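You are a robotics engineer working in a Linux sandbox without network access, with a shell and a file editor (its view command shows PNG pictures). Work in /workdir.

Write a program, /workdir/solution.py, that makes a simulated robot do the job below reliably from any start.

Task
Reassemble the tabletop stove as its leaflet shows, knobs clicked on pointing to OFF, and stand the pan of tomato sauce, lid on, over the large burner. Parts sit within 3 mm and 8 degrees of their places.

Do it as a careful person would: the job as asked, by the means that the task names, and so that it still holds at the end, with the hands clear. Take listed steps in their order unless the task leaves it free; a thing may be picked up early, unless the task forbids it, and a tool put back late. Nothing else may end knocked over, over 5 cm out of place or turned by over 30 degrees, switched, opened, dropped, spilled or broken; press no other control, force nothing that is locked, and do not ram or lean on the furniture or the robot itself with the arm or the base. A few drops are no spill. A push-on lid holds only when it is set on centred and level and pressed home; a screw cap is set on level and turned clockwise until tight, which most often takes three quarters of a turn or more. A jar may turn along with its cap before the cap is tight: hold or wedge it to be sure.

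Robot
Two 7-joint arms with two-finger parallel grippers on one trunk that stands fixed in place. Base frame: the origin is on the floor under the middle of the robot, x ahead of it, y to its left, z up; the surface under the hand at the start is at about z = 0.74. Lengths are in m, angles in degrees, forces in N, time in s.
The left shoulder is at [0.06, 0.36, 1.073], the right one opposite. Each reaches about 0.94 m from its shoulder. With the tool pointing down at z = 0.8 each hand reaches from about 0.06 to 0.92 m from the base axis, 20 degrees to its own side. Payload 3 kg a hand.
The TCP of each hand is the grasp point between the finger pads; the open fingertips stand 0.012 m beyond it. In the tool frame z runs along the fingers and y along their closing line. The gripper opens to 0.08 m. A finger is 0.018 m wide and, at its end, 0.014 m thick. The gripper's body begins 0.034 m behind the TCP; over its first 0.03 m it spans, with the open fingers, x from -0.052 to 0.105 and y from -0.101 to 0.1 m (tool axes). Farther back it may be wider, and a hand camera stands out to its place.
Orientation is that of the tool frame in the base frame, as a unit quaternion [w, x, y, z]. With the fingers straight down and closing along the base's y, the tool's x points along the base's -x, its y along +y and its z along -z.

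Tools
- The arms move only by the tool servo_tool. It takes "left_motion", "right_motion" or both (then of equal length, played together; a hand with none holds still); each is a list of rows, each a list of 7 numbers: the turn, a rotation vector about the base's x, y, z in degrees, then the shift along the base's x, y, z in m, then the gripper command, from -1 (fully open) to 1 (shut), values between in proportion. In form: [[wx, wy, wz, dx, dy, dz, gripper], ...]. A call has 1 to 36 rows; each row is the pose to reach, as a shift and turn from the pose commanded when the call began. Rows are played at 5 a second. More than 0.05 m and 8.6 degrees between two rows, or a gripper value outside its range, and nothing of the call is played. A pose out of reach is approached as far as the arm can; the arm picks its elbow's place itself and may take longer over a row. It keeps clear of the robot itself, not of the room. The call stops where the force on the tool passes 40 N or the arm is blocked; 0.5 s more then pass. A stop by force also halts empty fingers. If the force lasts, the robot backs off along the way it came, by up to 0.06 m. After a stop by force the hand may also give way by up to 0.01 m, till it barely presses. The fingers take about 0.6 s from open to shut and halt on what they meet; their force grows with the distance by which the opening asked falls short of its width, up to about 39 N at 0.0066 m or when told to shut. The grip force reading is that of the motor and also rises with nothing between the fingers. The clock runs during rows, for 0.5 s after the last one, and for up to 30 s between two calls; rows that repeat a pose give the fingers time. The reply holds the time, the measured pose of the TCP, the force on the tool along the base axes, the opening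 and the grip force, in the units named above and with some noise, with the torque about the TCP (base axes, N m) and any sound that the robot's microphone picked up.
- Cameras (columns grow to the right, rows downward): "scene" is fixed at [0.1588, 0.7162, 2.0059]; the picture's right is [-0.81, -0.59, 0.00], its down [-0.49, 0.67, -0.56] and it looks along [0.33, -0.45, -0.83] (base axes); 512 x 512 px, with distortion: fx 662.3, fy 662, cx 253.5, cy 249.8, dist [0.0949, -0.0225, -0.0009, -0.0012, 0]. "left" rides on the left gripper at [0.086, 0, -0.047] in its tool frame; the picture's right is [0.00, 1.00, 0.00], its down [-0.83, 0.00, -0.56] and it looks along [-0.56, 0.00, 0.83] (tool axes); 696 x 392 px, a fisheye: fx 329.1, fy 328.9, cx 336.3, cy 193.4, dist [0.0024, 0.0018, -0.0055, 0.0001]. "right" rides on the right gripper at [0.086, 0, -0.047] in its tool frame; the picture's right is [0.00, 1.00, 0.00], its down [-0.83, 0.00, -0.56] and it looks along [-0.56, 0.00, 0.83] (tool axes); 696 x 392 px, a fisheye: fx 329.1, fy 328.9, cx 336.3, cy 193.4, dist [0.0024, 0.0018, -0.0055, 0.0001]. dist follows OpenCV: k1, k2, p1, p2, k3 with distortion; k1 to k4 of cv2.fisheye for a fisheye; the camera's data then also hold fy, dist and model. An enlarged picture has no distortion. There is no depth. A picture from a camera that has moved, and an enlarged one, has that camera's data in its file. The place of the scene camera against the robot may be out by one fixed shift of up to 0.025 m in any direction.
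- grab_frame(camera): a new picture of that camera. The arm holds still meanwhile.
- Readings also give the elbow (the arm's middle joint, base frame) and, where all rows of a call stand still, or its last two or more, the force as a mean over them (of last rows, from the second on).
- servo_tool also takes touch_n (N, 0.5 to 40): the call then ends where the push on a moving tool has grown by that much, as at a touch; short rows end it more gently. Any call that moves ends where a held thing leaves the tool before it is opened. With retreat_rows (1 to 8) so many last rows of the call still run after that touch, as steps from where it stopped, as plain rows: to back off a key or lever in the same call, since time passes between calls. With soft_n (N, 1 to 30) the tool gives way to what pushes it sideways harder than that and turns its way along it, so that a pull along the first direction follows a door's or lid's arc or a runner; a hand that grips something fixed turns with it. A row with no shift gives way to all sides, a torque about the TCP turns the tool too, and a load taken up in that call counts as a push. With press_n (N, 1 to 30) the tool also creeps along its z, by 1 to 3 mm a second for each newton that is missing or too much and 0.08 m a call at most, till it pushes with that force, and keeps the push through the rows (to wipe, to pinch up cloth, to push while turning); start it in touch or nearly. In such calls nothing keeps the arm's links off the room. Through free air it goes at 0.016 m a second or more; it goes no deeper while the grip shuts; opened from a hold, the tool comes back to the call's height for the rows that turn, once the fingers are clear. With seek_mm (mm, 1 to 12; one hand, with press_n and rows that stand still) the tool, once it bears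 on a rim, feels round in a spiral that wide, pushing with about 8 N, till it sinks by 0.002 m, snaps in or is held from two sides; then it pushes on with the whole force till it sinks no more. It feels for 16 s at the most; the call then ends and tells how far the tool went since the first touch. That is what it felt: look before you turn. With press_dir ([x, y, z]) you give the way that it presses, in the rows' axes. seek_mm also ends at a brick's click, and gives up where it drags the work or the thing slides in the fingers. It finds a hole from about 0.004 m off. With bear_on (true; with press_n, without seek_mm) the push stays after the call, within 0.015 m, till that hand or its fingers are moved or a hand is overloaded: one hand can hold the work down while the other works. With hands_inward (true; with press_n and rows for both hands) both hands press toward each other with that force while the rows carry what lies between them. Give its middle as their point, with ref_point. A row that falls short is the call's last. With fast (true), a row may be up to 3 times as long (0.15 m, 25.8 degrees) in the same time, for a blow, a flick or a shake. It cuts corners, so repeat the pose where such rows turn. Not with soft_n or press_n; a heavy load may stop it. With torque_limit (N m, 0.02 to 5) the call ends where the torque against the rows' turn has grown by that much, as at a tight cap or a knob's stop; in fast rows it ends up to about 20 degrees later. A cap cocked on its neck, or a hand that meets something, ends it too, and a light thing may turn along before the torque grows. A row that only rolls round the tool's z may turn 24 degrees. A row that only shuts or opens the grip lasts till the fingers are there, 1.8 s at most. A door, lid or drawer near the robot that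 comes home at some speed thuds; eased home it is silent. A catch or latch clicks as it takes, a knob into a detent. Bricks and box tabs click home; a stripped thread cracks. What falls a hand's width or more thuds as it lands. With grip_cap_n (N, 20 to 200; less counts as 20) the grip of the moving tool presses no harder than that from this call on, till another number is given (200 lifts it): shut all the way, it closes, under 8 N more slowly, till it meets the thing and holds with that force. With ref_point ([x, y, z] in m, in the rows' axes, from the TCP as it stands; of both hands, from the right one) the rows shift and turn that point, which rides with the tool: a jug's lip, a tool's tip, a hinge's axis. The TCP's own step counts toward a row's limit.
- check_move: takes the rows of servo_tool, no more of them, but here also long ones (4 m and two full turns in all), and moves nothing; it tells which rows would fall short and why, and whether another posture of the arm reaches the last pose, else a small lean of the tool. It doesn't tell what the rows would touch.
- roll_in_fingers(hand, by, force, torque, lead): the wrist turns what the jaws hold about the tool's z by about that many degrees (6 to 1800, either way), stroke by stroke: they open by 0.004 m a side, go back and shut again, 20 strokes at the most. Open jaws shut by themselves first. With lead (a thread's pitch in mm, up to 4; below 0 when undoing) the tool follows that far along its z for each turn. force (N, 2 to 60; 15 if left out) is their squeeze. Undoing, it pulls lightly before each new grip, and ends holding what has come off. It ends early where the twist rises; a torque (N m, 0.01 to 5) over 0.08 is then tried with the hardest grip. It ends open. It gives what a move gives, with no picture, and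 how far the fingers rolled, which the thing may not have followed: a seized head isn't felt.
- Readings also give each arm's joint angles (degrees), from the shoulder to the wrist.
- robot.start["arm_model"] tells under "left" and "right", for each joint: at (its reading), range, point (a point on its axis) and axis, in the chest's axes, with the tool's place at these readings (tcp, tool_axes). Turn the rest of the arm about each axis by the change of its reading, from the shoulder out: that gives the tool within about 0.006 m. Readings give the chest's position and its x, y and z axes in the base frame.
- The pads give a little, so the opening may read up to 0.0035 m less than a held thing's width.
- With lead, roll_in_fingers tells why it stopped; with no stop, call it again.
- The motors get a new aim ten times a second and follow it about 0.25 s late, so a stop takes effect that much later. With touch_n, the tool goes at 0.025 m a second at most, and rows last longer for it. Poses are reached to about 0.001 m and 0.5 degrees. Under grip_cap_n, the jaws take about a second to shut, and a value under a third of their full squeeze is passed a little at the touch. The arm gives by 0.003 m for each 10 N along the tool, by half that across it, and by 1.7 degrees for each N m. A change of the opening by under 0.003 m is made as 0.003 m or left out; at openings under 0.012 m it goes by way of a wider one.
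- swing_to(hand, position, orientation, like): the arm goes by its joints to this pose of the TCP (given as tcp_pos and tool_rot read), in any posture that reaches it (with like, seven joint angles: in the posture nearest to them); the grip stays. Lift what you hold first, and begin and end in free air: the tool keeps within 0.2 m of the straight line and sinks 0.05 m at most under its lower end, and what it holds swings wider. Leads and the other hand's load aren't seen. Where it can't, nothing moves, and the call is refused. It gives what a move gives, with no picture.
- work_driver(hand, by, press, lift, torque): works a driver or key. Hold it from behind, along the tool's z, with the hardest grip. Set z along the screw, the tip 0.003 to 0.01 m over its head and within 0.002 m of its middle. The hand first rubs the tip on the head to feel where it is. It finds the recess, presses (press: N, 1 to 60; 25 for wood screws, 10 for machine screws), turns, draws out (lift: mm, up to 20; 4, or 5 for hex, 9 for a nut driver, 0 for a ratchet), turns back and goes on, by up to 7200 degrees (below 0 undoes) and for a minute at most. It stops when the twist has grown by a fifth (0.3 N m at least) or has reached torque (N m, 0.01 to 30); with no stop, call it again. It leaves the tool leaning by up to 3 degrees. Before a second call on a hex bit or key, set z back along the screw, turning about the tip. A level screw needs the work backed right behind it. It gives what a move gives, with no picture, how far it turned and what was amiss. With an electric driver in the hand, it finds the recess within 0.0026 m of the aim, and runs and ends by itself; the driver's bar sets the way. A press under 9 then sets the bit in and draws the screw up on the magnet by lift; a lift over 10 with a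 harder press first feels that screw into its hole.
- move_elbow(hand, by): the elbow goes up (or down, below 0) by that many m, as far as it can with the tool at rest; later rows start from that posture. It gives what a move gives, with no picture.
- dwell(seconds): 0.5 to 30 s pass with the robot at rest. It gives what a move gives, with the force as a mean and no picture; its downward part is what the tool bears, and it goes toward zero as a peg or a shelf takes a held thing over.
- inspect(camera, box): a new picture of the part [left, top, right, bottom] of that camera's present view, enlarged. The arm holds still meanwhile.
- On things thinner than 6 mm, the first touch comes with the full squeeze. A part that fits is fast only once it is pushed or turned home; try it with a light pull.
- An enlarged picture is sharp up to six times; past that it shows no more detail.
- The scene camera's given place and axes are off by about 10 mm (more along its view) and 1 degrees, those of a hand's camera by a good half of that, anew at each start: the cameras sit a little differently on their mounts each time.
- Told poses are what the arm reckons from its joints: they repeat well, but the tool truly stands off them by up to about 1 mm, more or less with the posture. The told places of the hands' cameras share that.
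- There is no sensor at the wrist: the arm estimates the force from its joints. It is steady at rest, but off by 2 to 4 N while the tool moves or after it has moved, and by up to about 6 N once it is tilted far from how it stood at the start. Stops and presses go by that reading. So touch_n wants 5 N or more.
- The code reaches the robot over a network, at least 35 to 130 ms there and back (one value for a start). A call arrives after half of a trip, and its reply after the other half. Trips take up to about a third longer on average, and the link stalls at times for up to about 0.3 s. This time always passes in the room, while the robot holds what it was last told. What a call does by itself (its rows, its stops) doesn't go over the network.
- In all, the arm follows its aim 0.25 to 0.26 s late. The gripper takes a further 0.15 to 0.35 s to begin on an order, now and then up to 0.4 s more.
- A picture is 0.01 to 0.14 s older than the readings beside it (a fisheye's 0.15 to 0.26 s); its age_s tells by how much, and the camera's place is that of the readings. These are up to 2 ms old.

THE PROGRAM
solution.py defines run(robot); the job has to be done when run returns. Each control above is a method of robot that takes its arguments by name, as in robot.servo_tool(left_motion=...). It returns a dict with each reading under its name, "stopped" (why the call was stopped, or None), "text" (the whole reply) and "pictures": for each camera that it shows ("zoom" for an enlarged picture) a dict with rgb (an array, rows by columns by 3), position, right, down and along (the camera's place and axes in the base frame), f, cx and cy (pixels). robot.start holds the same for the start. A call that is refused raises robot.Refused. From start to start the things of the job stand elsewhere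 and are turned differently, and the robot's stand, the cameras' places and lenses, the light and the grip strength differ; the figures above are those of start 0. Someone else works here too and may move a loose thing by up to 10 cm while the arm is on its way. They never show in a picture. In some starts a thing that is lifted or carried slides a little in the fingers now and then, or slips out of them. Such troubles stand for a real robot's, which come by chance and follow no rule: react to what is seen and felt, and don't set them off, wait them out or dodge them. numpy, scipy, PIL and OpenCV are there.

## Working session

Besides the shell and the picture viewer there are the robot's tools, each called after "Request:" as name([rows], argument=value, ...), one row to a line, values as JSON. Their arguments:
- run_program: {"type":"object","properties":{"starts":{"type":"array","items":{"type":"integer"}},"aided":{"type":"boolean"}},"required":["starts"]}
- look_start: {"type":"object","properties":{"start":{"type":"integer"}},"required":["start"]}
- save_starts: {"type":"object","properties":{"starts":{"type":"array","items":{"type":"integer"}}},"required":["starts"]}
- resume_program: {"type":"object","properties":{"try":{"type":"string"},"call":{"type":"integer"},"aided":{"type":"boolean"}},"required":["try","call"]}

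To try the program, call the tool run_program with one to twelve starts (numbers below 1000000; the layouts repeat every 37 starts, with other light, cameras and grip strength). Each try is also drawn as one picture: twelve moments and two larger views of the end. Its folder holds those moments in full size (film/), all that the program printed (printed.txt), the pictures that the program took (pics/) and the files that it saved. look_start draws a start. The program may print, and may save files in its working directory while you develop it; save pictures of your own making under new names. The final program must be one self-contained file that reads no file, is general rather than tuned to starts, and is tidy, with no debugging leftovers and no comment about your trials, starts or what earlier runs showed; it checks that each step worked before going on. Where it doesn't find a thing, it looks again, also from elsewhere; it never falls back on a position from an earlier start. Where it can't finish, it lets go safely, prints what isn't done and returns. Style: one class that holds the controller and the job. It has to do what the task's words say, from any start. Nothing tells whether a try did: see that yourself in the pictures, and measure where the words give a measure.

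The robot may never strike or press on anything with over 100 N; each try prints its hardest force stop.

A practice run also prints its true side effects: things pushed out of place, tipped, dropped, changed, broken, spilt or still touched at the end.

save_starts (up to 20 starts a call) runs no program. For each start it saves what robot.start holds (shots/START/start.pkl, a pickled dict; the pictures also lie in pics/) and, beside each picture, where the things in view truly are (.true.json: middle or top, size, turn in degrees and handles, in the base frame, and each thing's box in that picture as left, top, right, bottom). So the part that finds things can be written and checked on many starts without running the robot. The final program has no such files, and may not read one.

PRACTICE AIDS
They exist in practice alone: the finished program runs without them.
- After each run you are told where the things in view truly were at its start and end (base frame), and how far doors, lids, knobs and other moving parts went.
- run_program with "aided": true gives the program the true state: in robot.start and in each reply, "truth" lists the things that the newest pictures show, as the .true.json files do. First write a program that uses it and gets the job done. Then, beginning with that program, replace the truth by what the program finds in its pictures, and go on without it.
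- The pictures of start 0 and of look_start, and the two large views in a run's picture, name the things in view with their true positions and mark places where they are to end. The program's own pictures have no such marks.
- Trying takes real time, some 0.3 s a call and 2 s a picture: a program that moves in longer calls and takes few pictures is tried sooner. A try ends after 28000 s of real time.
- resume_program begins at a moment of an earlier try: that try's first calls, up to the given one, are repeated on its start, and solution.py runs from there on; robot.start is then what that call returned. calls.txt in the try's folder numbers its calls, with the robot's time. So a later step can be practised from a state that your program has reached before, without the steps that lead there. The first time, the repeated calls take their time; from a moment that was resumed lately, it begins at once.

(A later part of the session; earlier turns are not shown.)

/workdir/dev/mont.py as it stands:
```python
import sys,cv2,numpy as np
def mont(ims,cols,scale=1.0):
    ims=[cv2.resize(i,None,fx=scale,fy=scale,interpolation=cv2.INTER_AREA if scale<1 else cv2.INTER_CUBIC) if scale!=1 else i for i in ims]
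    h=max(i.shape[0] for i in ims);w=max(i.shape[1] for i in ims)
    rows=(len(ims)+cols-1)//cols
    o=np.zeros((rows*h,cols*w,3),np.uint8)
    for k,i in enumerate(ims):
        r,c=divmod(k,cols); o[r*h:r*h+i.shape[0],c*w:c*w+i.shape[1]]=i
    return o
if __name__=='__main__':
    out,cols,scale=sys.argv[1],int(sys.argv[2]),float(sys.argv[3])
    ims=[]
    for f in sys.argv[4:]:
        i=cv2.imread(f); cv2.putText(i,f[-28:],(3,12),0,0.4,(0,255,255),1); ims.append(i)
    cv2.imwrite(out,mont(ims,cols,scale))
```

Request:
run_program(starts=[168,205,200,201,202,203,204,206,207,208,209,210])

```text
start 168: the program ran to its end; ended at 881 s after 441 calls; force stops 0; side effects: none; picture: runs/020_start168/film.png
truly, at the start (base frame, m): tabletop stove middle [0.604, -0.104, 0.779], turned -95.0 degrees; mixer tube middle [0.837, 0.105, 0.755], turned -72.0 degrees; large burner crown middle [0.726, 0.343, 0.749], turned -70.0 degrees; large flame cap middle [0.787, -0.073, 0.745], turned -91.0 degrees; pan stand middle [0.535, 0.216, 0.766], turned -94.0 degrees; mixer tube middle [0.765, -0.017, 0.755], turned -95.0 degrees; medium burner crown middle [0.932, 0.277, 0.749], turned -92.0 degrees; medium flame cap middle [0.8, -0.15, 0.745], turned -81.0 degrees; pan stand middle [0.744, 0.216, 0.766], turned -80.0 degrees; mixer tube middle [0.811, 0.017, 0.755], turned -93.0 degrees; small burner crown middle [0.842, 0.35, 0.749], turned -46.0 degrees; small flame cap middle [0.821, -0.257, 0.745], turned -97.0 degrees; pan stand middle [0.589, 0.373, 0.766], turned -102.0 degrees; small sauce pan middle [0.906, -0.509, 0.762], turned -94.0 degrees; pan lid middle [0.678, -0.45, 0.759], turned -87.0 degrees; control knob middle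 [0.56, -0.402, 0.752], turned -84.0 degrees
truly, at the end (base frame, m): tabletop stove middle [0.604, -0.104, 0.779], turned -95.0 degrees; large burner crown middle [0.642, 0.038, 0.815], turned -96.0 degrees; large flame cap middle [0.647, 0.037, 0.826], turned -96.0 degrees; pan stand middle [0.619, -0.251, 0.816], turned -95.0 degrees; medium burner crown middle [0.628, -0.106, 0.815], turned -95.0 degrees; medium flame cap middle [0.633, -0.107, 0.826], turned -87.0 degrees; pan stand middle [0.633, -0.106, 0.816], turned -95.0 degrees; small burner crown middle [0.615, -0.251, 0.815], turned -97.0 degrees; small flame cap middle [0.62, -0.251, 0.826], turned -144.0 degrees; pan stand middle [0.645, 0.037, 0.816], turned -95.0 degrees; small sauce pan middle [0.633, 0.089, 0.864], turned 104.0 degrees; pan lid middle [0.647, 0.037, 0.9], turned -84.0 degrees; control knob middle [0.544, 0.047, 0.805], turned -95.0 degrees; control knob middle [0.517, -0.242, 0.805], turned -95.0 degrees; control knob middle [0.531, -0.097, 0.805], turned -96.0 degrees; jar lid middle [0.57, 0.603, 0.747], turned -90.0 degrees
The stove is assembled and the lidded pan stands on it.

start 205: the program ran to its end; ended at 929 s after 444 calls; force stops 0; side effects: none; picture: runs/020_start205/film.png
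truly, at the start (base frame, m): tabletop stove middle [0.604, -0.104, 0.779], turned -95.0 degrees; mixer tube middle [0.837, 0.105, 0.755], turned -72.0 degrees; large burner crown middle [0.726, 0.343, 0.749], turned -70.0 degrees; large flame cap middle [0.787, -0.073, 0.745], turned -91.0 degrees; pan stand middle [0.535, 0.216, 0.766], turned -94.0 degrees; mixer tube middle [0.765, -0.017, 0.755], turned -95.0 degrees; medium burner crown middle [0.932, 0.277, 0.749], turned -92.0 degrees; medium flame cap middle [0.8, -0.15, 0.745], turned -81.0 degrees; pan stand middle [0.744, 0.215, 0.766], turned -80.0 degrees; mixer tube middle [0.811, 0.017, 0.755], turned -93.0 degrees; small burner crown middle [0.842, 0.349, 0.749], turned -46.0 degrees; small flame cap middle [0.821, -0.257, 0.745], turned -97.0 degrees; pan stand middle [0.589, 0.373, 0.766], turned -102.0 degrees; small sauce pan middle [0.906, -0.509, 0.762], turned -94.0 degrees; pan lid middle [0.678, -0.45, 0.759], turned -87.0 degrees; control knob middle [0.56, -0.402, 0.752], turned -84.0 degrees
truly, at the end (base frame, m): tabletop stove middle [0.604, -0.104, 0.779], turned -95.0 degrees; large burner crown middle [0.641, 0.038, 0.815], turned -96.0 degrees; large flame cap middle [0.646, 0.039, 0.826], turned -107.0 degrees; pan stand middle [0.619, -0.252, 0.816], turned -95.0 degrees; medium burner crown middle [0.629, -0.107, 0.815], turned -95.0 degrees; medium flame cap middle [0.633, -0.107, 0.826], turned -107.0 degrees; pan stand middle [0.632, -0.106, 0.816], turned -95.0 degrees; small burner crown middle [0.613, -0.251, 0.815], turned -95.0 degrees; small flame cap middle [0.618, -0.251, 0.826], turned -142.0 degrees; pan stand middle [0.645, 0.038, 0.816], turned -96.0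 degrees; small sauce pan middle [0.633, 0.091, 0.864], turned 104.0 degrees; pan lid middle [0.647, 0.038, 0.9], turned -86.0 degrees; control knob middle [0.544, 0.047, 0.805], turned -95.0 degrees; control knob middle [0.517, -0.242, 0.805], turned -95.0 degrees; control knob middle [0.531, -0.097, 0.805], turned -95.0 degrees; jar lid middle [0.57, 0.603, 0.747], turned -90.0 degrees
The stove is assembled and the lidded pan stands on it.

start 200: the program ran to its end; ended at 910 s after 444 calls; force stops 0; side effects: none; picture: runs/020_start200/film.png
truly, at the start (base frame, m): tabletop stove middle [0.61, -0.098, 0.779], turned -91.0 degrees; mixer tube middle [0.761, 0.085, 0.755], turned -79.0 degrees; large burner crown middle [0.7, 0.378, 0.749], turned -44.0 degrees; large flame cap middle [0.777, -0.123, 0.745], turned -115.0 degrees; pan stand middle [0.587, 0.213, 0.766], turned -102.0 degrees; mixer tube middle [0.793, 0.04, 0.755], turned -107.0 degrees; medium burner crown middle [0.735, 0.205, 0.749], turned -93.0 degrees; medium flame cap middle [0.761, -0.235, 0.745], turned -89.0 degrees; pan stand middle [0.873, 0.183, 0.766], turned -85.0 degrees; mixer tube middle [0.768, -0.046, 0.755], turned -64.0 degrees; small burner crown middle [0.863, 0.353, 0.749], turned -18.0 degrees; small flame cap middle [0.823, -0.305, 0.745], turned -98.0 degrees; pan stand middle [0.519, 0.374, 0.766], turned -103.0 degrees; small sauce pan middle [0.875, -0.489, 0.762], turned -109.0 degrees; pan lid middle [0.677, -0.45, 0.759], turned -90.0 degrees; control knob middle [0.443, -0.349, 0.752], turned -100.0 degrees
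truly, at the end (base frame, m): tabletop stove middle [0.61, -0.098, 0.779], turned -91.0 degrees; large burner crown middle [0.637, 0.046, 0.815], turned -91.0 degrees; large flame cap middle [0.642, 0.046, 0.826], turned -86.0 degrees; pan stand middle [0.641, 0.046, 0.816], turned -91.0 degrees; medium burner crown middle [0.634, -0.098, 0.815], turned -91.0 degrees; medium flame cap middle [0.638, -0.098, 0.826], turned -78.0 degrees; pan stand middle [0.635, -0.244, 0.816], turned -91.0 degrees; small burner crown middle [0.631, -0.243, 0.815], turned -91.0 degrees; small flame cap middle [0.636, -0.242, 0.826], turned -89.0 degrees; pan stand middle [0.638, -0.098, 0.816], turned -91.0 degrees; small sauce pan middle [0.624, 0.097, 0.864], turned 108.0 degrees; pan lid middle [0.641, 0.045, 0.9], turned -90.0 degrees; control knob middle [0.533, -0.242, 0.805], turned -91.0 degrees; control knob middle [0.539, 0.048, 0.805], turned -91.0 degrees; control knob middle [0.536, -0.097, 0.805], turned -92.0 degrees; jar lid middle [0.57, 0.603, 0.747], turned -90.0 degrees
Setback: the medium cap slipped out of the fingers.
The stove is assembled and the lidded pan stands on it.

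start 201: the program ran to its end; ended at 906 s after 440 calls; force stops 0; side effects: none; picture: runs/020_start201/film.png
truly, at the start (base frame, m): tabletop stove middle [0.607, -0.108, 0.779], turned -85.0 degrees; mixer tube middle [0.816, 0.077, 0.755], turned -88.0 degrees; large burner crown middle [0.696, 0.347, 0.749], turned -77.0 degrees; large flame cap middle [0.795, -0.098, 0.745], turned -85.0 degrees; pan stand middle [0.569, 0.211, 0.766], turned -84.0 degrees; mixer tube middle [0.83, 0.034, 0.755], turned -61.0 degrees; medium burner crown middle [0.929, 0.266, 0.749], turned -135.0 degrees; medium flame cap middle [0.825, -0.183, 0.745], turned -94.0 degrees; pan stand middle [0.757, 0.218, 0.766], turned -82.0 degrees; mixer tube middle [0.779, -0.039, 0.755], turned -60.0 degrees; small burner crown middle [0.9, 0.38, 0.749], turned 2.0 degrees; small flame cap middle [0.784, -0.27, 0.745], turned -81.0 degrees; pan stand middle [0.552, 0.393, 0.766], turned -69.0 degrees; small sauce pan middle [0.867, -0.479, 0.762], turned -102.0 degrees; pan lid middle [0.677, -0.454, 0.759], turned -95.0 degrees; control knob middle [0.484, -0.383, 0.752], turned -101.0 degrees
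truly, at the end (base frame, m): tabletop stove middle [0.607, -0.108, 0.779], turned -85.0 degrees; large burner crown middle [0.618, 0.039, 0.815], turned -84.0 degrees; large flame cap middle [0.622, 0.04, 0.826], turned -145.0 degrees; pan stand middle [0.65, -0.249, 0.816], turned -85.0 degrees; medium burner crown middle [0.631, -0.106, 0.815], turned -85.0 degrees; medium flame cap middle [0.636, -0.105, 0.826], turned -90.0 degrees; pan stand middle [0.622, 0.039, 0.816], turned -85.0 degrees; small burner crown middle [0.645, -0.25, 0.815], turned -84.0 degrees; small flame cap middle [0.65, -0.25, 0.826], turned -94.0 degrees; pan stand middle [0.635, -0.106, 0.816], turned -85.0 degrees; small sauce pan middle [0.598, 0.089, 0.864], turned 115.0 degrees; pan lid middle [0.621, 0.039, 0.9], turned -100.0 degrees; control knob middle [0.534, -0.115, 0.805], turned -85.0 degrees; control knob middle [0.548, -0.259, 0.805], turned -85.0 degrees; control knob middle [0.52, 0.03, 0.805], turned -84.0 degrees; jar lid middle [0.57, 0.603, 0.747], turned -90.0 degrees
Setback: the large cap is not between the fingers.
The stove is assembled and the lidded pan stands on it.

start 202: the program ran to its end; ended at 844 s after 425 calls; force stops 0; side effects: none; picture: runs/020_start202/film.png
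truly, at the start (base frame, m): tabletop stove middle [0.593, -0.126, 0.779], turned -89.0 degrees; mixer tube middle [0.749, 0.059, 0.755], turned -94.0 degrees; large burner crown middle [0.726, 0.343, 0.749], turned -70.0 degrees; large flame cap middle [0.803, -0.138, 0.745], turned -101.0 degrees; pan stand middle [0.538, 0.193, 0.766], turned -111.0 degrees; mixer tube middle [0.737, -0.052, 0.755], turned -61.0 degrees; medium burner crown middle [0.869, 0.336, 0.749], turned -117.0 degrees; medium flame cap middle [0.793, -0.232, 0.745], turned -96.0 degrees; pan stand middle [0.797, 0.2, 0.766], turned -115.0 degrees; mixer tube middle [0.727, -0.134, 0.755], turned -72.0 degrees; small burner crown middle [0.817, 0.441, 0.749], turned -17.0 degrees; small flame cap middle [0.755, -0.334, 0.745], turned -59.0 degrees; pan stand middle [0.592, 0.395, 0.766], turned -107.0 degrees; small sauce pan middle [0.831, -0.522, 0.762], turned -97.0 degrees; pan lid middle [0.677, -0.45, 0.759], turned -90.0 degrees; control knob middle [0.438, -0.277, 0.752], turned -101.0 degrees
truly, at the end (base frame, m): tabletop stove middle [0.593, -0.126, 0.779], turned -89.0 degrees; large burner crown middle [0.614, 0.02, 0.815], turned -90.0 degrees; large flame cap middle [0.619, 0.02, 0.826], turned -120.0 degrees; pan stand middle [0.62, -0.126, 0.816], turned -89.0 degrees; medium burner crown middle [0.616, -0.125, 0.815], turned -89.0 degrees; medium flame cap middle [0.62, -0.124, 0.826], turned -95.0 degrees; pan stand middle [0.624, -0.27, 0.816], turned -89.0 degrees; small burner crown middle [0.62, -0.271, 0.815], turned -89.0 degrees; small flame cap middle [0.624, -0.27, 0.826], turned -57.0 degrees; pan stand middle [0.618, 0.02, 0.816], turned -89.0 degrees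; small sauce pan middle [0.599, 0.071, 0.864], turned 111.0 degrees; pan lid middle [0.619, 0.02, 0.9], turned -90.0 degrees; control knob middle [0.516, 0.018, 0.805], turned -89.0 degrees; control knob middle [0.521, -0.272, 0.805], turned -89.0 degrees; control knob middle [0.519, -0.127, 0.805], turned -90.0 degrees; jar lid middle [0.57, 0.603, 0.747], turned -90.0 degrees
Setback: something has been moved.
The stove is assembled and the lidded pan stands on it.

start 203: the program ran to its end; ended at 1053 s after 508 calls; force stops 0; side effects: none; picture: runs/020_start203/film.png
truly, at the start (base frame, m): tabletop stove middle [0.6, -0.106, 0.779], turned -84.0 degrees; mixer tube middle [0.826, 0.051, 0.755], turned -111.0 degrees; large burner crown middle [0.675, 0.386, 0.749], turned -72.0 degrees; large flame cap middle [0.792, -0.109, 0.745], turned -114.0 degrees; pan stand middle [0.556, 0.218, 0.766], turned -86.0 degrees; mixer tube middle [0.831, -0.032, 0.755], turned -100.0 degrees; medium burner crown middle [0.879, 0.332, 0.749], turned -116.0 degrees; medium flame cap middle [0.809, -0.239, 0.745], turned -106.0 degrees; pan stand middle [0.716, 0.216, 0.766], turned -85.0 degrees; mixer tube middle [0.767, 0.03, 0.755], turned -120.0 degrees; small burner crown middle [0.789, 0.352, 0.749], turned -36.0 degrees; small flame cap middle [0.821, -0.329, 0.745], turned -87.0 degrees; pan stand middle [0.506, 0.376, 0.766], turned -89.0 degrees; small sauce pan middle [0.822, -0.505, 0.762], turned -90.0 degrees; pan lid middle [0.677, -0.45, 0.759], turned -90.0 degrees; control knob middle [0.498, -0.411, 0.752], turned -53.0 degrees
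truly, at the end (base frame, m): tabletop stove middle [0.6, -0.106, 0.779], turned -84.0 degrees; large burner crown middle [0.607, 0.041, 0.815], turned -86.0 degrees; large flame cap middle [0.612, 0.041, 0.826], turned -126.0 degrees; pan stand middle [0.644, -0.246, 0.816], turned -84.0 degrees; medium burner crown middle [0.623, -0.103, 0.815], turned -82.0 degrees; medium flame cap middle [0.627, -0.102, 0.826], turned -128.0 degrees; pan stand middle [0.612, 0.041, 0.816], turned -84.0 degrees; small burner crown middle [0.639, -0.246, 0.815], turned -84.0 degrees; small flame cap middle [0.644, -0.246, 0.826], turned 169.0 degrees; pan stand middle [0.628, -0.102, 0.816], turned -84.0 degrees; small sauce pan middle [0.589, 0.09, 0.864], turned 116.0 degrees; pan lid middle [0.614, 0.042, 0.9], turned -93.0 degrees; control knob middle [0.511, 0.031, 0.805], turned -84.0 degrees; control knob middle [0.542, -0.258, 0.805], turned -84.0 degrees; control knob middle [0.526, -0.114, 0.805], turned -84.0 degrees; jar lid middle [0.57, 0.603, 0.747], turned -90.0 degrees
Setback: the large crown slipped out of the fingers.
Setback: the large cap slipped out of the fingers.
The stove is assembled and the lidded pan stands on it.

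start 204: the program ran to its end; ended at 892 s after 441 calls; force stops 0; side effects: none; picture: runs/020_start204/film.png
truly, at the start (base frame, m): tabletop stove middle [0.611, -0.096, 0.779], turned -91.0 degrees; mixer tube middle [0.827, 0.071, 0.755], turned -75.0 degrees; large burner crown middle [0.67, 0.369, 0.749], turned -44.0 degrees; large flame cap middle [0.782, -0.141, 0.745], turned -97.0 degrees; pan stand middle [0.613, 0.216, 0.766], turned -85.0 degrees; mixer tube middle [0.755, -0.072, 0.755], turned -112.0 degrees; medium burner crown middle [0.937, 0.289, 0.749], turned -97.0 degrees; medium flame cap middle [0.769, -0.223, 0.745], turned -80.0 degrees; pan stand middle [0.76, 0.206, 0.766], turned -89.0 degrees; mixer tube middle [0.811, -0.058, 0.755], turned -58.0 degrees; small burner crown middle [0.801, 0.435, 0.749], turned -41.0 degrees; small flame cap middle [0.832, -0.317, 0.745], turned -101.0 degrees; pan stand middle [0.504, 0.379, 0.766], turned -62.0 degrees; small sauce pan middle [0.902, -0.501, 0.762], turned -114.0 degrees; pan lid middle [0.688, -0.439, 0.759], turned -91.0 degrees; control knob middle [0.504, -0.39, 0.752], turned -95.0 degrees
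truly, at the end (base frame, m): tabletop stove middle [0.611, -0.096, 0.779], turned -91.0 degrees; large burner crown middle [0.638, 0.049, 0.815], turned -91.0 degrees; large flame cap middle [0.643, 0.049, 0.826], turned -108.0 degrees; pan stand middle [0.635, -0.241, 0.816], turned -91.0 degrees; medium burner crown middle [0.634, -0.096, 0.815], turned -91.0 degrees; medium flame cap middle [0.639, -0.096, 0.826], turned -71.0 degrees; pan stand middle [0.641, 0.049, 0.816], turned -91.0 degrees; small burner crown middle [0.633, -0.241, 0.815], turned -91.0 degrees; small flame cap middle [0.637, -0.241, 0.826], turned -102.0 degrees; pan stand middle [0.639, -0.097, 0.816], turned -91.0 degrees; small sauce pan middle [0.623, 0.099, 0.864], turned 109.0 degrees; pan lid middle [0.642, 0.047, 0.9], turned -91.0 degrees; control knob middle [0.534, -0.24, 0.805], turned -91.0 degrees; control knob middle [0.537, -0.095, 0.805], turned -91.0 degrees; control knob middle [0.539, 0.05, 0.805], turned -91.0 degrees; jar lid middle [0.57, 0.603, 0.747], turned -90.0 degrees
Setback: the knob is not between the fingers.
The stove is assembled and the lidded pan stands on it.

start 206: the program ran to its end; ended at 895 s after 455 calls; force stops 0; side effects: none; picture: runs/020_start206/film.png
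truly, at the start (base frame, m): tabletop stove middle [0.623, -0.106, 0.779], turned -88.0 degrees; mixer tube middle [0.824, 0.075, 0.755], turned -123.0 degrees; large burner crown middle [0.681, 0.363, 0.749], turned -64.0 degrees; large flame cap middle [0.808, -0.082, 0.745], turned -97.0 degrees; pan stand middle [0.49, 0.222, 0.766], turned -90.0 degrees; mixer tube middle [0.829, -0.018, 0.755], turned -86.0 degrees; medium burner crown middle [0.787, 0.319, 0.749], turned -94.0 degrees; medium flame cap middle [0.779, -0.186, 0.745], turned -88.0 degrees; pan stand middle [0.773, 0.202, 0.766], turned -81.0 degrees; mixer tube middle [0.78, 0.051, 0.755], turned -108.0 degrees; small burner crown middle [0.891, 0.341, 0.749], turned -4.0 degrees; small flame cap middle [0.778, -0.253, 0.745], turned -107.0 degrees; pan stand middle [0.539, 0.377, 0.766], turned -92.0 degrees; small sauce pan middle [0.882, -0.486, 0.762], turned -109.0 degrees; pan lid middle [0.68, -0.449, 0.759], turned -86.0 degrees; control knob middle [0.47, -0.299, 0.752], turned -87.0 degrees
truly, at the end (base frame, m): tabletop stove middle [0.623, -0.106, 0.779], turned -88.0 degrees; large burner crown middle [0.642, 0.039, 0.815], turned -90.0 degrees; large flame cap middle [0.647, 0.04, 0.826], turned -107.0 degrees; pan stand middle [0.656, -0.251, 0.816], turned -89.0 degrees; medium burner crown middle [0.647, -0.106, 0.815], turned -88.0 degrees; medium flame cap middle [0.652, -0.106, 0.826], turned -86.0 degrees; pan stand middle [0.646, 0.039, 0.816], turned -89.0 degrees; small burner crown middle [0.652, -0.251, 0.815], turned -88.0 degrees; small flame cap middle [0.657, -0.252, 0.826], turned -91.0 degrees; pan stand middle [0.651, -0.106, 0.816], turned -89.0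 degrees; small sauce pan middle [0.627, 0.089, 0.864], turned 112.0 degrees; pan lid middle [0.647, 0.039, 0.9], turned -83.0 degrees; control knob middle [0.545, 0.036, 0.805], turned -88.0 degrees; control knob middle [0.554, -0.254, 0.805], turned -88.0 degrees; control knob middle [0.549, -0.109, 0.805], turned -88.0 degrees; screw band middle [0.58, 0.52, 0.75], turned -90.0 degrees
Setback: the lid slipped out of the fingers.
The stove is assembled and the lidded pan stands on it.

start 207: the program ran to its end; ended at 893 s after 444 calls; force stops 0; side effects: none; picture: runs/020_start207/film.png
truly, at the start (base frame, m): tabletop stove middle [0.594, -0.111, 0.779], turned -88.0 degrees; mixer tube middle [0.769, 0.113, 0.755], turned -128.0 degrees; large burner crown middle [0.818, 0.251, 0.749], turned -97.0 degrees; large flame cap middle [0.811, -0.101, 0.745], turned -117.0 degrees; pan stand middle [0.538, 0.213, 0.766], turned -104.0 degrees; mixer tube middle [0.753, -0.015, 0.755], turned -118.0 degrees; medium burner crown middle [0.919, 0.232, 0.749], turned -133.0 degrees; medium flame cap middle [0.802, -0.205, 0.745], turned -122.0 degrees; pan stand middle [0.699, 0.207, 0.766], turned -92.0 degrees; mixer tube middle [0.742, 0.052, 0.755], turned -99.0 degrees; small burner crown middle [0.797, 0.448, 0.749], turned -55.0 degrees; small flame cap middle [0.779, -0.313, 0.745], turned -91.0 degrees; pan stand middle [0.537, 0.398, 0.766], turned -77.0 degrees; small sauce pan middle [0.856, -0.496, 0.762], turned -110.0 degrees; pan lid middle [0.677, -0.45, 0.759], turned -90.0 degrees; control knob middle [0.462, -0.368, 0.752], turned -88.0 degrees
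truly, at the end (base frame, m): tabletop stove middle [0.594, -0.111, 0.779], turned -88.0 degrees; large burner crown middle [0.612, 0.034, 0.815], turned -88.0 degrees; large flame cap middle [0.617, 0.034, 0.826], turned -115.0 degrees; pan stand middle [0.629, -0.254, 0.816], turned -88.0 degrees; medium burner crown middle [0.618, -0.109, 0.815], turned -88.0 degrees; medium flame cap middle [0.622, -0.109, 0.826], turned -110.0 degrees; pan stand middle [0.617, 0.035, 0.816], turned -88.0 degrees; small burner crown middle [0.625, -0.255, 0.815], turned -88.0 degrees; small flame cap middle [0.629, -0.256, 0.826], turned -89.0 degrees; pan stand middle [0.622, -0.11, 0.816], turned -88.0 degrees; small sauce pan middle [0.597, 0.084, 0.864], turned 112.0 degrees; pan lid middle [0.619, 0.033, 0.9], turned -87.0 degrees; control knob middle [0.515, 0.031, 0.805], turned -88.0 degrees; control knob middle [0.52, -0.114, 0.805], turned -88.0 degrees; control knob middle [0.526, -0.259, 0.805], turned -88.0 degrees; jar lid middle [0.57, 0.603, 0.747], turned -90.0 degrees
The stove is assembled and the lidded pan stands on it.

start 208: the program did not end by itself; ended at 761 s after 379 calls; force stops 0; side effects: none; picture: runs/020_start208/film.png
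truly, at the start (base frame, m): tabletop stove middle [0.65, -0.118, 0.779], turned -89.0 degrees; mixer tube middle [0.833, 0.078, 0.755], turned -70.0 degrees; large burner crown middle [0.726, 0.343, 0.749], turned -70.0 degrees; large flame cap middle [0.813, -0.147, 0.745], turned -93.0 degrees; pan stand middle [0.491, 0.213, 0.766], turned -82.0 degrees; mixer tube middle [0.793, -0.072, 0.755], turned -110.0 degrees; medium burner crown middle [0.922, 0.267, 0.749], turned -123.0 degrees; medium flame cap middle [0.804, -0.229, 0.745], turned -82.0 degrees; pan stand middle [0.771, 0.196, 0.766], turned -73.0 degrees; mixer tube middle [0.785, 0.018, 0.755], turned -84.0 degrees; small burner crown middle [0.822, 0.331, 0.749], turned -57.0 degrees; small flame cap middle [0.82, -0.302, 0.745], turned -74.0 degrees; pan stand middle [0.587, 0.378, 0.766], turned -101.0 degrees; small sauce pan middle [0.837, -0.514, 0.762], turned -99.0 degrees; pan lid middle [0.671, -0.444, 0.759], turned -89.0 degrees; control knob middle [0.473, -0.377, 0.752], turned -88.0 degrees
truly, at the end (base frame, m): tabletop stove middle [0.65, -0.118, 0.779], turned -89.0 degrees; large burner crown middle [0.672, 0.028, 0.815], turned -89.0 degrees; large flame cap middle [0.677, 0.028, 0.826], turned -92.0 degrees; pan stand middle [0.68, -0.263, 0.816], turned -89.0 degrees; medium burner crown middle [0.674, -0.117, 0.815], turned -89.0 degrees; medium flame cap middle [0.679, -0.116, 0.826], turned -112.0 degrees; pan stand middle [0.678, -0.117, 0.816], turned -89.0 degrees; small burner crown middle [0.676, -0.262, 0.815], turned -89.0 degrees; small flame cap middle [0.68, -0.263, 0.826], turned -93.0 degrees; pan stand middle [0.675, 0.028, 0.816], turned -89.0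 degrees; small sauce pan middle [0.837, -0.514, 0.762], turned -99.0 degrees; pan lid middle [0.671, -0.444, 0.759], turned -89.0 degrees; control knob middle [0.574, 0.026, 0.805], turned -89.0 degrees; control knob middle [0.578, -0.264, 0.805], turned -89.0 degrees; control knob middle [0.576, -0.119, 0.805], turned -89.0 degrees; stove leaflet middle [0.962, -0.092, 0.873], turned -91.0 degrees

start 209: the program ran to its end; ended at 827 s after 421 calls; force stops 0; side effects: none; picture: runs/020_start209/film.png
truly, at the start (base frame, m): tabletop stove middle [0.629, -0.127, 0.779], turned -92.0 degrees; mixer tube middle [0.827, 0.007, 0.755], turned -79.0 degrees; large burner crown middle [0.667, 0.394, 0.749], turned -106.0 degrees; large flame cap middle [0.813, -0.094, 0.745], turned -95.0 degrees; pan stand middle [0.504, 0.19, 0.766], turned -101.0 degrees; mixer tube middle [0.836, -0.025, 0.755], turned -78.0 degrees; medium burner crown middle [0.876, 0.338, 0.749], turned -139.0 degrees; medium flame cap middle [0.811, -0.205, 0.745], turned -92.0 degrees; pan stand middle [0.824, 0.199, 0.766], turned -122.0 degrees; mixer tube middle [0.782, -0.013, 0.755], turned -79.0 degrees; small burner crown middle [0.756, 0.416, 0.749], turned -8.0 degrees; small flame cap middle [0.829, -0.312, 0.745], turned -72.0 degrees; pan stand middle [0.509, 0.399, 0.766], turned -112.0 degrees; small sauce pan middle [0.865, -0.502, 0.762], turned -90.0 degrees; pan lid middle [0.68, -0.466, 0.759], turned -84.0 degrees; control knob middle [0.449, -0.341, 0.752], turned -96.0 degrees
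truly, at the end (base frame, m): tabletop stove middle [0.629, -0.127, 0.779], turned -92.0 degrees; large burner crown middle [0.659, 0.017, 0.815], turned -92.0 degrees; large flame cap middle [0.663, 0.017, 0.826], turned -107.0 degrees; pan stand middle [0.652, -0.273, 0.816], turned -92.0 degrees; medium burner crown middle [0.653, -0.128, 0.815], turned -92.0 degrees; medium flame cap middle [0.658, -0.128, 0.826], turned -54.0 degrees; pan stand middle [0.663, 0.017, 0.816], turned -92.0 degrees; small burner crown middle [0.647, -0.272, 0.815], turned -92.0 degrees; small flame cap middle [0.652, -0.273, 0.826], turned -84.0 degrees; pan stand middle [0.657, -0.128, 0.816], turned -92.0 degrees; small sauce pan middle [0.646, 0.068, 0.864], turned 108.0 degrees; pan lid middle [0.663, 0.017, 0.9], turned -86.0 degrees; control knob middle [0.55, -0.269, 0.805], turned -92.0 degrees; control knob middle [0.56, 0.021, 0.805], turned -92.0 degrees; control knob middle [0.555, -0.124, 0.805], turned -92.0 degrees; jar lid middle [0.57, 0.603, 0.747], turned -90.0 degrees
The stove is assembled and the lidded pan stands on it.

start 210: the program ran to its end; ended at 485 s after 209 calls; force stops 0; side effects: none; picture: runs/020_start210/film.png
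truly, at the start (base frame, m): tabletop stove middle [0.64, -0.104, 0.779], turned -87.0 degrees; mixer tube middle [0.829, 0.081, 0.755], turned -119.0 degrees; large burner crown middle [0.728, 0.34, 0.749], turned -86.0 degrees; large flame cap middle [0.803, -0.108, 0.745], turned -90.0 degrees; pan stand middle [0.608, 0.225, 0.766], turned -91.0 degrees; mixer tube middle [0.782, -0.051, 0.755], turned -96.0 degrees; medium burner crown middle [0.9, 0.24, 0.749], turned -152.0 degrees; medium flame cap middle [0.819, -0.223, 0.745], turned -101.0 degrees; pan stand middle [0.753, 0.21, 0.766], turned -83.0 degrees; mixer tube middle [0.828, 0.009, 0.755], turned -63.0 degrees; small burner crown middle [0.913, 0.334, 0.749], turned -63.0 degrees; small flame cap middle [0.82, -0.313, 0.745], turned -83.0 degrees; pan stand middle [0.585, 0.391, 0.766], turned -104.0 degrees; small sauce pan middle [0.835, -0.505, 0.762], turned -94.0 degrees; pan lid middle [0.675, -0.43, 0.759], turned -91.0 degrees; control knob middle [0.447, -0.304, 0.752], turned -69.0 degrees
truly, at the end (base frame, m): tabletop stove middle [0.64, -0.104, 0.779], turned -87.0 degrees; mixer tube middle [0.662, 0.042, 0.809], turned -106.0 degrees; large burner crown middle [0.658, 0.041, 0.815], turned -87.0 degrees; large flame cap middle [0.803, -0.108, 0.745], turned -90.0 degrees; pan stand middle [0.608, 0.225, 0.766], turned -91.0 degrees; mixer tube middle [0.681, -0.249, 0.817], turned -103.0 degrees; medium burner crown middle [0.664, -0.103, 0.815], turned -88.0 degrees; medium flame cap middle [0.819, -0.223, 0.745], turned -101.0 degrees; pan stand middle [0.753, 0.21, 0.766], turned -83.0 degrees; mixer tube middle [0.669, -0.104, 0.809], turned -51.0 degrees; small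 burner crown middle [0.67, -0.218, 0.811], turned -20.0 degrees; small flame cap middle [0.82, -0.313, 0.745], turned -83.0 degrees; pan stand middle [0.585, 0.391, 0.766], turned -104.0 degrees; small sauce pan middle [0.835, -0.505, 0.762], turned -94.0 degrees; pan lid middle [0.675, -0.43, 0.759], turned -91.0 degrees; control knob middle [0.447, -0.304, 0.752], turned -69.0 degrees
Setback: the small crown has swivelled between the fingers.
Setback: there is nowhere to stand the small crown.
Setback: there is nowhere to stand the small crown.
Setback: there is nowhere to stand the small crown.
Setback: there is nowhere to stand the small crown.
Setback: there is nowhere to stand the small crown.
Setback: there is nowhere to stand the small crown.
Setback: there is nowhere to stand the small crown.
Setback: there is nowhere to stand the small crown.
Setback: there is nowhere to stand the small crown.
Not done. Still to be fitted: small crown, large cap, medium cap, small cap, knob, knob, knob, stand, stand, stand, pan, lid.
```

```bash
cd /workdir; ls runs/020_start208; cat runs/020_start208/printed.txt | tail; tail -5 runs/020_start208/calls.txt; tail -8 runs/020_start208/dbg.txt; echo; tail -50 runs/020_start210/dbg.txt
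```

```text
calls.txt
dbg.txt
film
film.png
pics
printed.txt
solution.py
375 757.1 s servo_tool
376 758.5 s servo_tool
377 759.7 s servo_tool
378 761.1 s servo_tool
379 761.2 s inspect
[366]    gap 0.0059 of 0.006
[371]    hold [ 0.2 -0.4 -0.3] [ 0.1  2.4 -0.1] 0.84 355
[371]    base [-1.  -0.3  0.9] 0.83 58
[373]    hold [-0.  0. -0.] [-0. -0.  0.] 0.78 357
[373]    base [-1.2 -0.3  0.6] 0.8 122
[375]    short 0.1 off [0.  0.2] push 2.3
[379]    base [-0.2  0.1  0.1] 0.9 66
[379]    CHECK stand [-0.1  0.2  0. ] [ 0.2 -0.  -0.1] 0.83 395

[125]    close [902.5 236.1 740.1 -62.2   0. ] 0.82 268 off [ 0.5  0.  -0.4]
[126]    gap 0.0489 of 0.05
[131]    hold [-0.  -0.1 -0.1] [-0.  -0.1 -0. ] 0.83 250
[133]    short 0.0 off [ 0.3 -0.5] push 3.7
[136] 323s medium crown [ 420.4 -120.5  740.     2.4    0. ] -> place right [52. -0.  0.] [ 0.668 -0.104  0.82  52.587 -0.01  -0.003] 1.2
[140]    above [ 421.3 -119.9  740.     3.1    0. ] 0.75 301 
[141]    short -0.3 off [-0.6  0. ] push -1.1
[142]    close [ 420.7 -119.8  740.4    3.4    0.1] 0.8 263 off [0.1 0.1 0.7]
[143]    gap 0.0491 of 0.05
[147]    hold [-0.1  0.1  0.1] [ 0.1  0.  -0.1] 0.76 244
[147]    base [0.5 0.9 0.3] 0.82 266
[149]    hold [-0.1 -0.   0. ] [ 0.   0.1 -0.1] 0.74 245
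[149]    base [-0.2 -0.1  0.1] 0.78 491
[151]    short 0.2 off [-0.2 -0. ] push 4.8
[155]    base [-0.3 -0.2  0.1] 0.78 150
[155]    CHECK medium crown [-0.1  0.   0. ] [ 0.1  0.  -0.7] 0.68 273
[155] 361s small crown [916.7 335.2 740.   26.4   0. ] -> stopover left [-154.   30.    0.] [   0.416    0.036    0.757 -132.356   30.       0.   ] 4.7
[159]    above [917.3 335.8 739.6  26.5   0. ] 0.84 251 
[160]    short 0.9 off [ 0.  -0.1] push -2.0
[161]    close [917.3 335.7 740.2  26.8   0.1] 0.86 232 off [ 0.2 -0.  -0.3]
[162]    gap 0.0389 of 0.04
[167]    hold [-0.1 -0.1  0.1] [0. 0. 0.] 0.8 222
[169]    short 0.2 off [ 0.1 -0.6] push 1.9
[172] 415s small crown [420.1  39.3 740.   47.3   0. ] -> place right [27. -0.  0.] [  0.675  -0.248   0.82  -17.356  -0.02    0.024] 1.5
[176]    above [420.9  39.6 739.6  47.6   0. ] 0.74 263 
[177]    short 0.5 off [0.7 0.2] push 0.1
[178]    close [420.2  39.4 740.5  47.5   0. ] 0.8 234 off [-1.5  0.3  0.4]
[180]    gap 0.0392 of 0.04
[184]    hold [-0.  -0.1 -0.4] [ 0.1 -0.  -0.2] 0.64 214
[184]    base [ 0.3  0.3 -0.3] 0.83 236
[186]    hold [ 0.1  0.  -0. ] [ 0.  -0.   0.5] 0.65 216
[186]    base [ 0.1 -0.   0.3] 0.76 452
[188]    ! the force on the tool changed by as much as w None
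[188]    short 8.3 off [ 0.5 -0.7] push 0.2
[190]    hold [ 0.9 -0.   0.4] [ 0.1 11.4 -1.8] 0.67 199
[192]    ! the force on the tool changed by as much as w None
[192]    short 7.7 off [ 1.1 -0.3] push -1.7
[194]    hold [ 0.7 -0.1  0.8] [-0.3 10.9 -1. ] 0.71 195
[194] TROUBLE the small crown has swivelled between the fingers
[195] TROUBLE there is nowhere to stand the small crown
[196] TROUBLE there is nowhere to stand the small crown
[197] TROUBLE there is nowhere to stand the small crown
[198] TROUBLE there is nowhere to stand the small crown
[199] TROUBLE there is nowhere to stand the small crown
[200] TROUBLE there is nowhere to stand the small crown
[201] TROUBLE there is nowhere to stand the small crown
[202] TROUBLE there is nowhere to stand the small crown
[203] TROUBLE there is nowhere to stand the small crown
[205]    ! the force on the tool changed by as much as w None
[205]    short 95.3 off [0.9 0.8] push 2.3
```

```bash
cd /workdir; python3 dev/sum.py $(ls -d runs/020_start* | grep -v 208); free -m; nproc; uptime
```

```text
== runs/020_start168 441 calls; checks 18 max xy 1.5 min found 0.57 jams 1 seeks 0
      [130]    hold [ 0.6 -0.   0.4] [ 0.1  7.3 -0.3] 0.68 189
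== runs/020_start200 444 calls; checks 18 max xy 1.1 min found 0.55 jams 3 seeks 0
      [90]    hold [ 1.8  0.1 -0.4] [-0.4  3.   0.4] 0.88 55
      [156]    hold [ 0.2 -0.5 -2.7] [ 2.1 -1.3 -4.3] 0.82 251
      [178]    hold [-0.5 -0.   0.3] [ 0.2 -2.6 -0.2] 0.73 176
   [232] TROUBLE the medium cap slipped out of the fingers at [ 0.7  -0.16  0.86] 
   [280]    miss [ 0.1 -0.3 -3. ] [0.2 0.6 0.5] 
      [355]    hold [ 0.4  0.1 -0.2] [-0.1  3.4  0.1] 0.89 342
      [429]    hold [ 0.4  0.2 -3. ] [-0.2 -0.4 -0.1] 0.81 159
== runs/020_start201 440 calls; checks 18 max xy 0.6 min found 0.56 jams 1 seeks 0
      [187]    hold [0.4 0.  0.2] [-0.5  5.6  1.2] 0.71 207
   [218] TROUBLE the large cap is not between the fingers 
== runs/020_start202 425 calls; checks 18 max xy 1.2 min found 0.54 jams 2 seeks 0
      [76]    hold [ 2.   0.1 -0.8] [ 0.2  3.1 -0. ] 0.86 55
   [165] TROUBLE something has been moved 
== runs/020_start203 508 calls; checks 18 max xy 1.3 min found 0.54 jams 5 seeks 0
   [113] TROUBLE the large crown slipped out of the fingers at [0.63 0.13 0.87] thud
   [276] TROUBLE the large cap slipped out of the fingers at [ 0.79 -0.11  0.85] 
== runs/020_start204 441 calls; checks 18 max xy 1.9 min found 0.6 jams 2 seeks 0
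      [169]    hold [ 0.9 -0.2 -0.3] [-0.  -2.7 -0.1] 0.65 246
   [275] TROUBLE the knob is not between the fingers 
== runs/020_start205 444 calls; checks 18 max xy 1.5 min found 0.57 jams 2 seeks 0
      [249]    hold [-0.1  0.  -2.6] [-0.5 -0.1 -0.1] 0.9 80
      [409]    hold [ 1.7  0.3 -0.5] [-0.4  0.6  0.1] 0.86 142
      [428]    hold [ 0.5  0.4 -3. ] [-0.3 -0.1 -0.3] 0.84 170
== runs/020_start206 455 calls; checks 18 max xy 1.5 min found 0.55 jams 5 seeks 0
      [74]    hold [0.9 0.1 0.2] [-0.2  2.6  0.3] 0.8 56
      [127]    hold [0.6 0.1 0.2] [-1.2  8.3  1. ] 0.72 284
   [421] TROUBLE the lid slipped out of the fingers at [ 0.68 -0.45  0.91] 
== runs/020_start207 444 calls; checks 18 max xy 1.7 min found 0.58 jams 4 seeks 0
== runs/020_start209 421 calls; checks 18 max xy 1.2 min found 0.58 jams 1 seeks 0
== runs/020_start210 209 calls; checks 5 max xy 1.0 min found 0.66 jams 4 seeks 0
      [190]    hold [ 0.9 -0.   0.4] [ 0.1 11.4 -1.8] 0.67 199
      [194]    hold [ 0.7 -0.1  0.8] [-0.3 10.9 -1. ] 0.71 195
   [194] TROUBLE the small crown has swivelled between the fingers 
   [195] TROUBLE there is nowhere to stand the small crown 
   [196] TROUBLE there is nowhere to stand the small crown 
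   [197] TROUBLE there is nowhere to stand the small crown 
   [198] TROUBLE there is nowhere to stand the small crown 
   [199] TROUBLE there is nowhere to stand the small crown 
   [200] TROUBLE there is nowhere to stand the small crown 
   [201] TROUBLE there is nowhere to stand the small crown 
   [202] TROUBLE there is nowhere to stand the small crown 
   [203] TROUBLE there is nowhere to stand the small crown 
               total        used        free      shared  buff/cache   available
Mem:            3984         362        3462          13         396        3622
Swap:              0           0           0
2
 22:24:14 up  8:37,  0 users,  load average: 0.13, 0.97, 2.90
```

```bash
cd /workdir; dmesg 2>/dev/null | tail -5; cat /sys/fs/cgroup/memory.events 2>/dev/null; cat /sys/fs/cgroup/memory.max /sys/fs/cgroup/memory.peak 2>/dev/null; cat runs/020_start208/printed.txt; ls -la --time-style=full-iso runs/020_start208 runs/020_start207 runs/020_start209; cat dev/replay.py; cat dev/lib.py
```

```text
runs/020_start207:
total 4664
drwxr-xr-x  4 agent agent    4096 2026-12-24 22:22:08.552126680 +0000 .
drwxr-xr-x 82 agent agent    4096 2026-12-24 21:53:14.284043771 +0000 ..
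-rw-r--r--  1 agent agent    9780 1970-01-01 00:00:00.000000000 +0000 calls.txt
-rw-r--r--  1 agent agent   15200 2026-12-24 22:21:16.988124215 +0000 dbg.txt
drwxr-xr-x  2 agent agent    4096 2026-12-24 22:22:08.504126677 +0000 film
-rw-r--r--  1 agent agent 1326548 1970-01-01 00:00:00.000000000 +0000 film.png
-rw-r--r--  1 agent agent 3296510 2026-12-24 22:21:24.496124573 +0000 log.pkl
drwxr-xr-x  2 agent agent   12288 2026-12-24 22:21:16.559651562 +0000 pics
-rw-r--r--  1 agent agent      56 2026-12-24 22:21:24.480124573 +0000 printed.txt
-rw-r--r--  1 agent agent   91318 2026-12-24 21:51:34.614021190 +0000 solution.py

runs/020_start208:
total 1304
drwxr-xr-x  4 agent agent    4096 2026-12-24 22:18:33.672116407 +0000 .
drwxr-xr-x 82 agent agent    4096 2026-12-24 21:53:14.284043771 +0000 ..
-rw-r--r--  1 agent agent    8322 1970-01-01 00:00:00.000000000 +0000 calls.txt
-rw-r--r--  1 agent agent   13334 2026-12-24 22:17:36.780113687 +0000 dbg.txt
drwxr-xr-x  2 agent agent    4096 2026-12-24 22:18:33.548116401 +0000 film
-rw-r--r--  1 agent agent 1186004 1970-01-01 00:00:00.000000000 +0000 film.png
drwxr-xr-x  2 agent agent   12288 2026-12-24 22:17:36.512992437 +0000 pics
-rw-r--r--  1 agent agent       0 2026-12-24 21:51:34.141147375 +0000 printed.txt
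-rw-r--r--  1 agent agent   91318 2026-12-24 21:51:33.719197507 +0000 solution.py

runs/020_start209:
total 4564
drwxr-xr-x  4 agent agent    4096 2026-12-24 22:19:48.420119980 +0000 .
drwxr-xr-x 82 agent agent    4096 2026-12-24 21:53:14.284043771 +0000 ..
-rw-r--r--  1 agent agent    9269 1970-01-01 00:00:00.000000000 +0000 calls.txt
-rw-r--r--  1 agent agent   13986 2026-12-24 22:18:47.552117071 +0000 dbg.txt
drwxr-xr-x  2 agent agent    4096 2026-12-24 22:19:47.868119954 +0000 film
-rw-r--r--  1 agent agent 1267339 1970-01-01 00:00:00.000000000 +0000 film.png
-rw-r--r--  1 agent agent 3250037 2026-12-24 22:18:51.352117252 +0000 log.pkl
drwxr-xr-x  2 agent agent   12288 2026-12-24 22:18:47.111913178 +0000 pics
-rw-r--r--  1 agent agent      56 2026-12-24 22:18:51.340117252 +0000 printed.txt
-rw-r--r--  1 agent agent   91318 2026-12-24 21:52:16.234991870 +0000 solution.py
from lib import *
class Done(Exception): pass
def load(d):
    st,log=pickle.load(open(d+'/log.pkl','rb'))
    files=[f for f in sorted(glob.glob(d+'/pics/*.png'),key=lambda f:int(f.split('/')[-1].split('_')[0])) if not f.split('/')[-1].startswith('000')]
    k=0
    for n,kw,r in log:
        for c,p in r.get('pictures',{}).items():
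            if k<len(files): assert c in files[k],(c,files[k]); p['file']=files[k]
            k+=1
    return st,log
def rgb(r):
    for p in r.get('pictures',{}).values():
        if 'rgb' not in p: p['rgb']=cv2.imread(p['file'])[...,::-1].copy()
    return r
class Fake:
    class Refused(Exception): pass
    def __init__(s,d,stop=None): s.start,s.log=load(d); s.i=0; s.stop=stop or len(s.log)
    def __getattr__(s,name):
        def call(**kw):
            if s.i>=s.stop: raise Done()
            while name!='servo_tool' and s.log[s.i][0]=='servo_tool':
                s.job.readings.update(s.log[s.i][2]); s.i+=1
            n,k,r=s.log[s.i]
            if n!=name and name=='servo_tool': return {**s.job.readings,'stopped':None,'heard':''}
            assert n==name,(s.i,n,name)
            s.i+=1
            return rgb(r)
        return call
VERBOSE=[True]
def log(*a):
    if VERBOSE[0]: print(f'[{ROBOT.i}]',*a)
def view_at(log_,i,hand,mount):
    n,kw,r=log_[i-1]; prev=[x[2] for x in log_[:i] if f'{hand}_tcp_pos' in x[2]][-1]
    w,x,y,z=prev[f'{hand}_tool_rot']; P=frame(*prev[f'{hand}_tcp_pos']); P[:3,:3]=Rotation.from_quat([x,y,z,w]).as_matrix()*[-1,1,-1]
    return view_of(list(rgb(r)['pictures'].values())[0],P,mount,prev[f'{hand}_finger_gap'])
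import sys,glob,pickle,time,warnings
sys.path.insert(0,'/workdir/dev')
from mont import mont
for _f in sorted(glob.glob('/workdir/src/[a-z]_*.py')): exec(compile(open(_f).read(),_f,'exec'))
np.set_printoptions(suppress=True,precision=3,linewidth=220)
def oldview(f,mount=MOUNT,gap=0.08):
    d=pickle.load(open(f,'rb')); t,R=d['pose']; H=np.eye(4); H[:3,:3]=R@np.diag([-1,1,-1]); H[:3,3]=t
    return view_of(list(d['pictures'].values())[0],H,mount,gap)
def draw(v,items,others=(),gamma=0.7,flip=True,text=''):
    im=((v.rgb[...,::-1]/255.)**gamma*255).astype(np.uint8).copy()
    for k,(s,p) in enumerate(items):
        P,_=outline(v,s,p,others)
        for q in project(v,P): cv2.circle(im,tuple(int(round(x*8)) for x in q),10 if v.lens is None else 3,[(0,255,0),(255,0,255),(255,255,0)][k%3],-1,cv2.LINE_AA,3)
    if flip: im=im[::-1,::-1].copy()
    cv2.putText(im,text,(4,22),0,0.7,(0,255,255),2)
    return im
def show(p): return np.r_[p[:3,3]*1000,np.degrees(np.arctan2(p[1,0],p[0,0])),tilt_of(p)].round(2)
def survey_of(d):
    s=pickle.load(open(d+'/survey.pkl','rb')); V=[]
    for h in s['views']:
        for v in s['views'][h]:
            v.image=view_of(dict(rgb=v.rgb,f=1,cx=0,cy=0),v.hand,MOUNT,0.08).image; V.append(v)
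    return V,s
```

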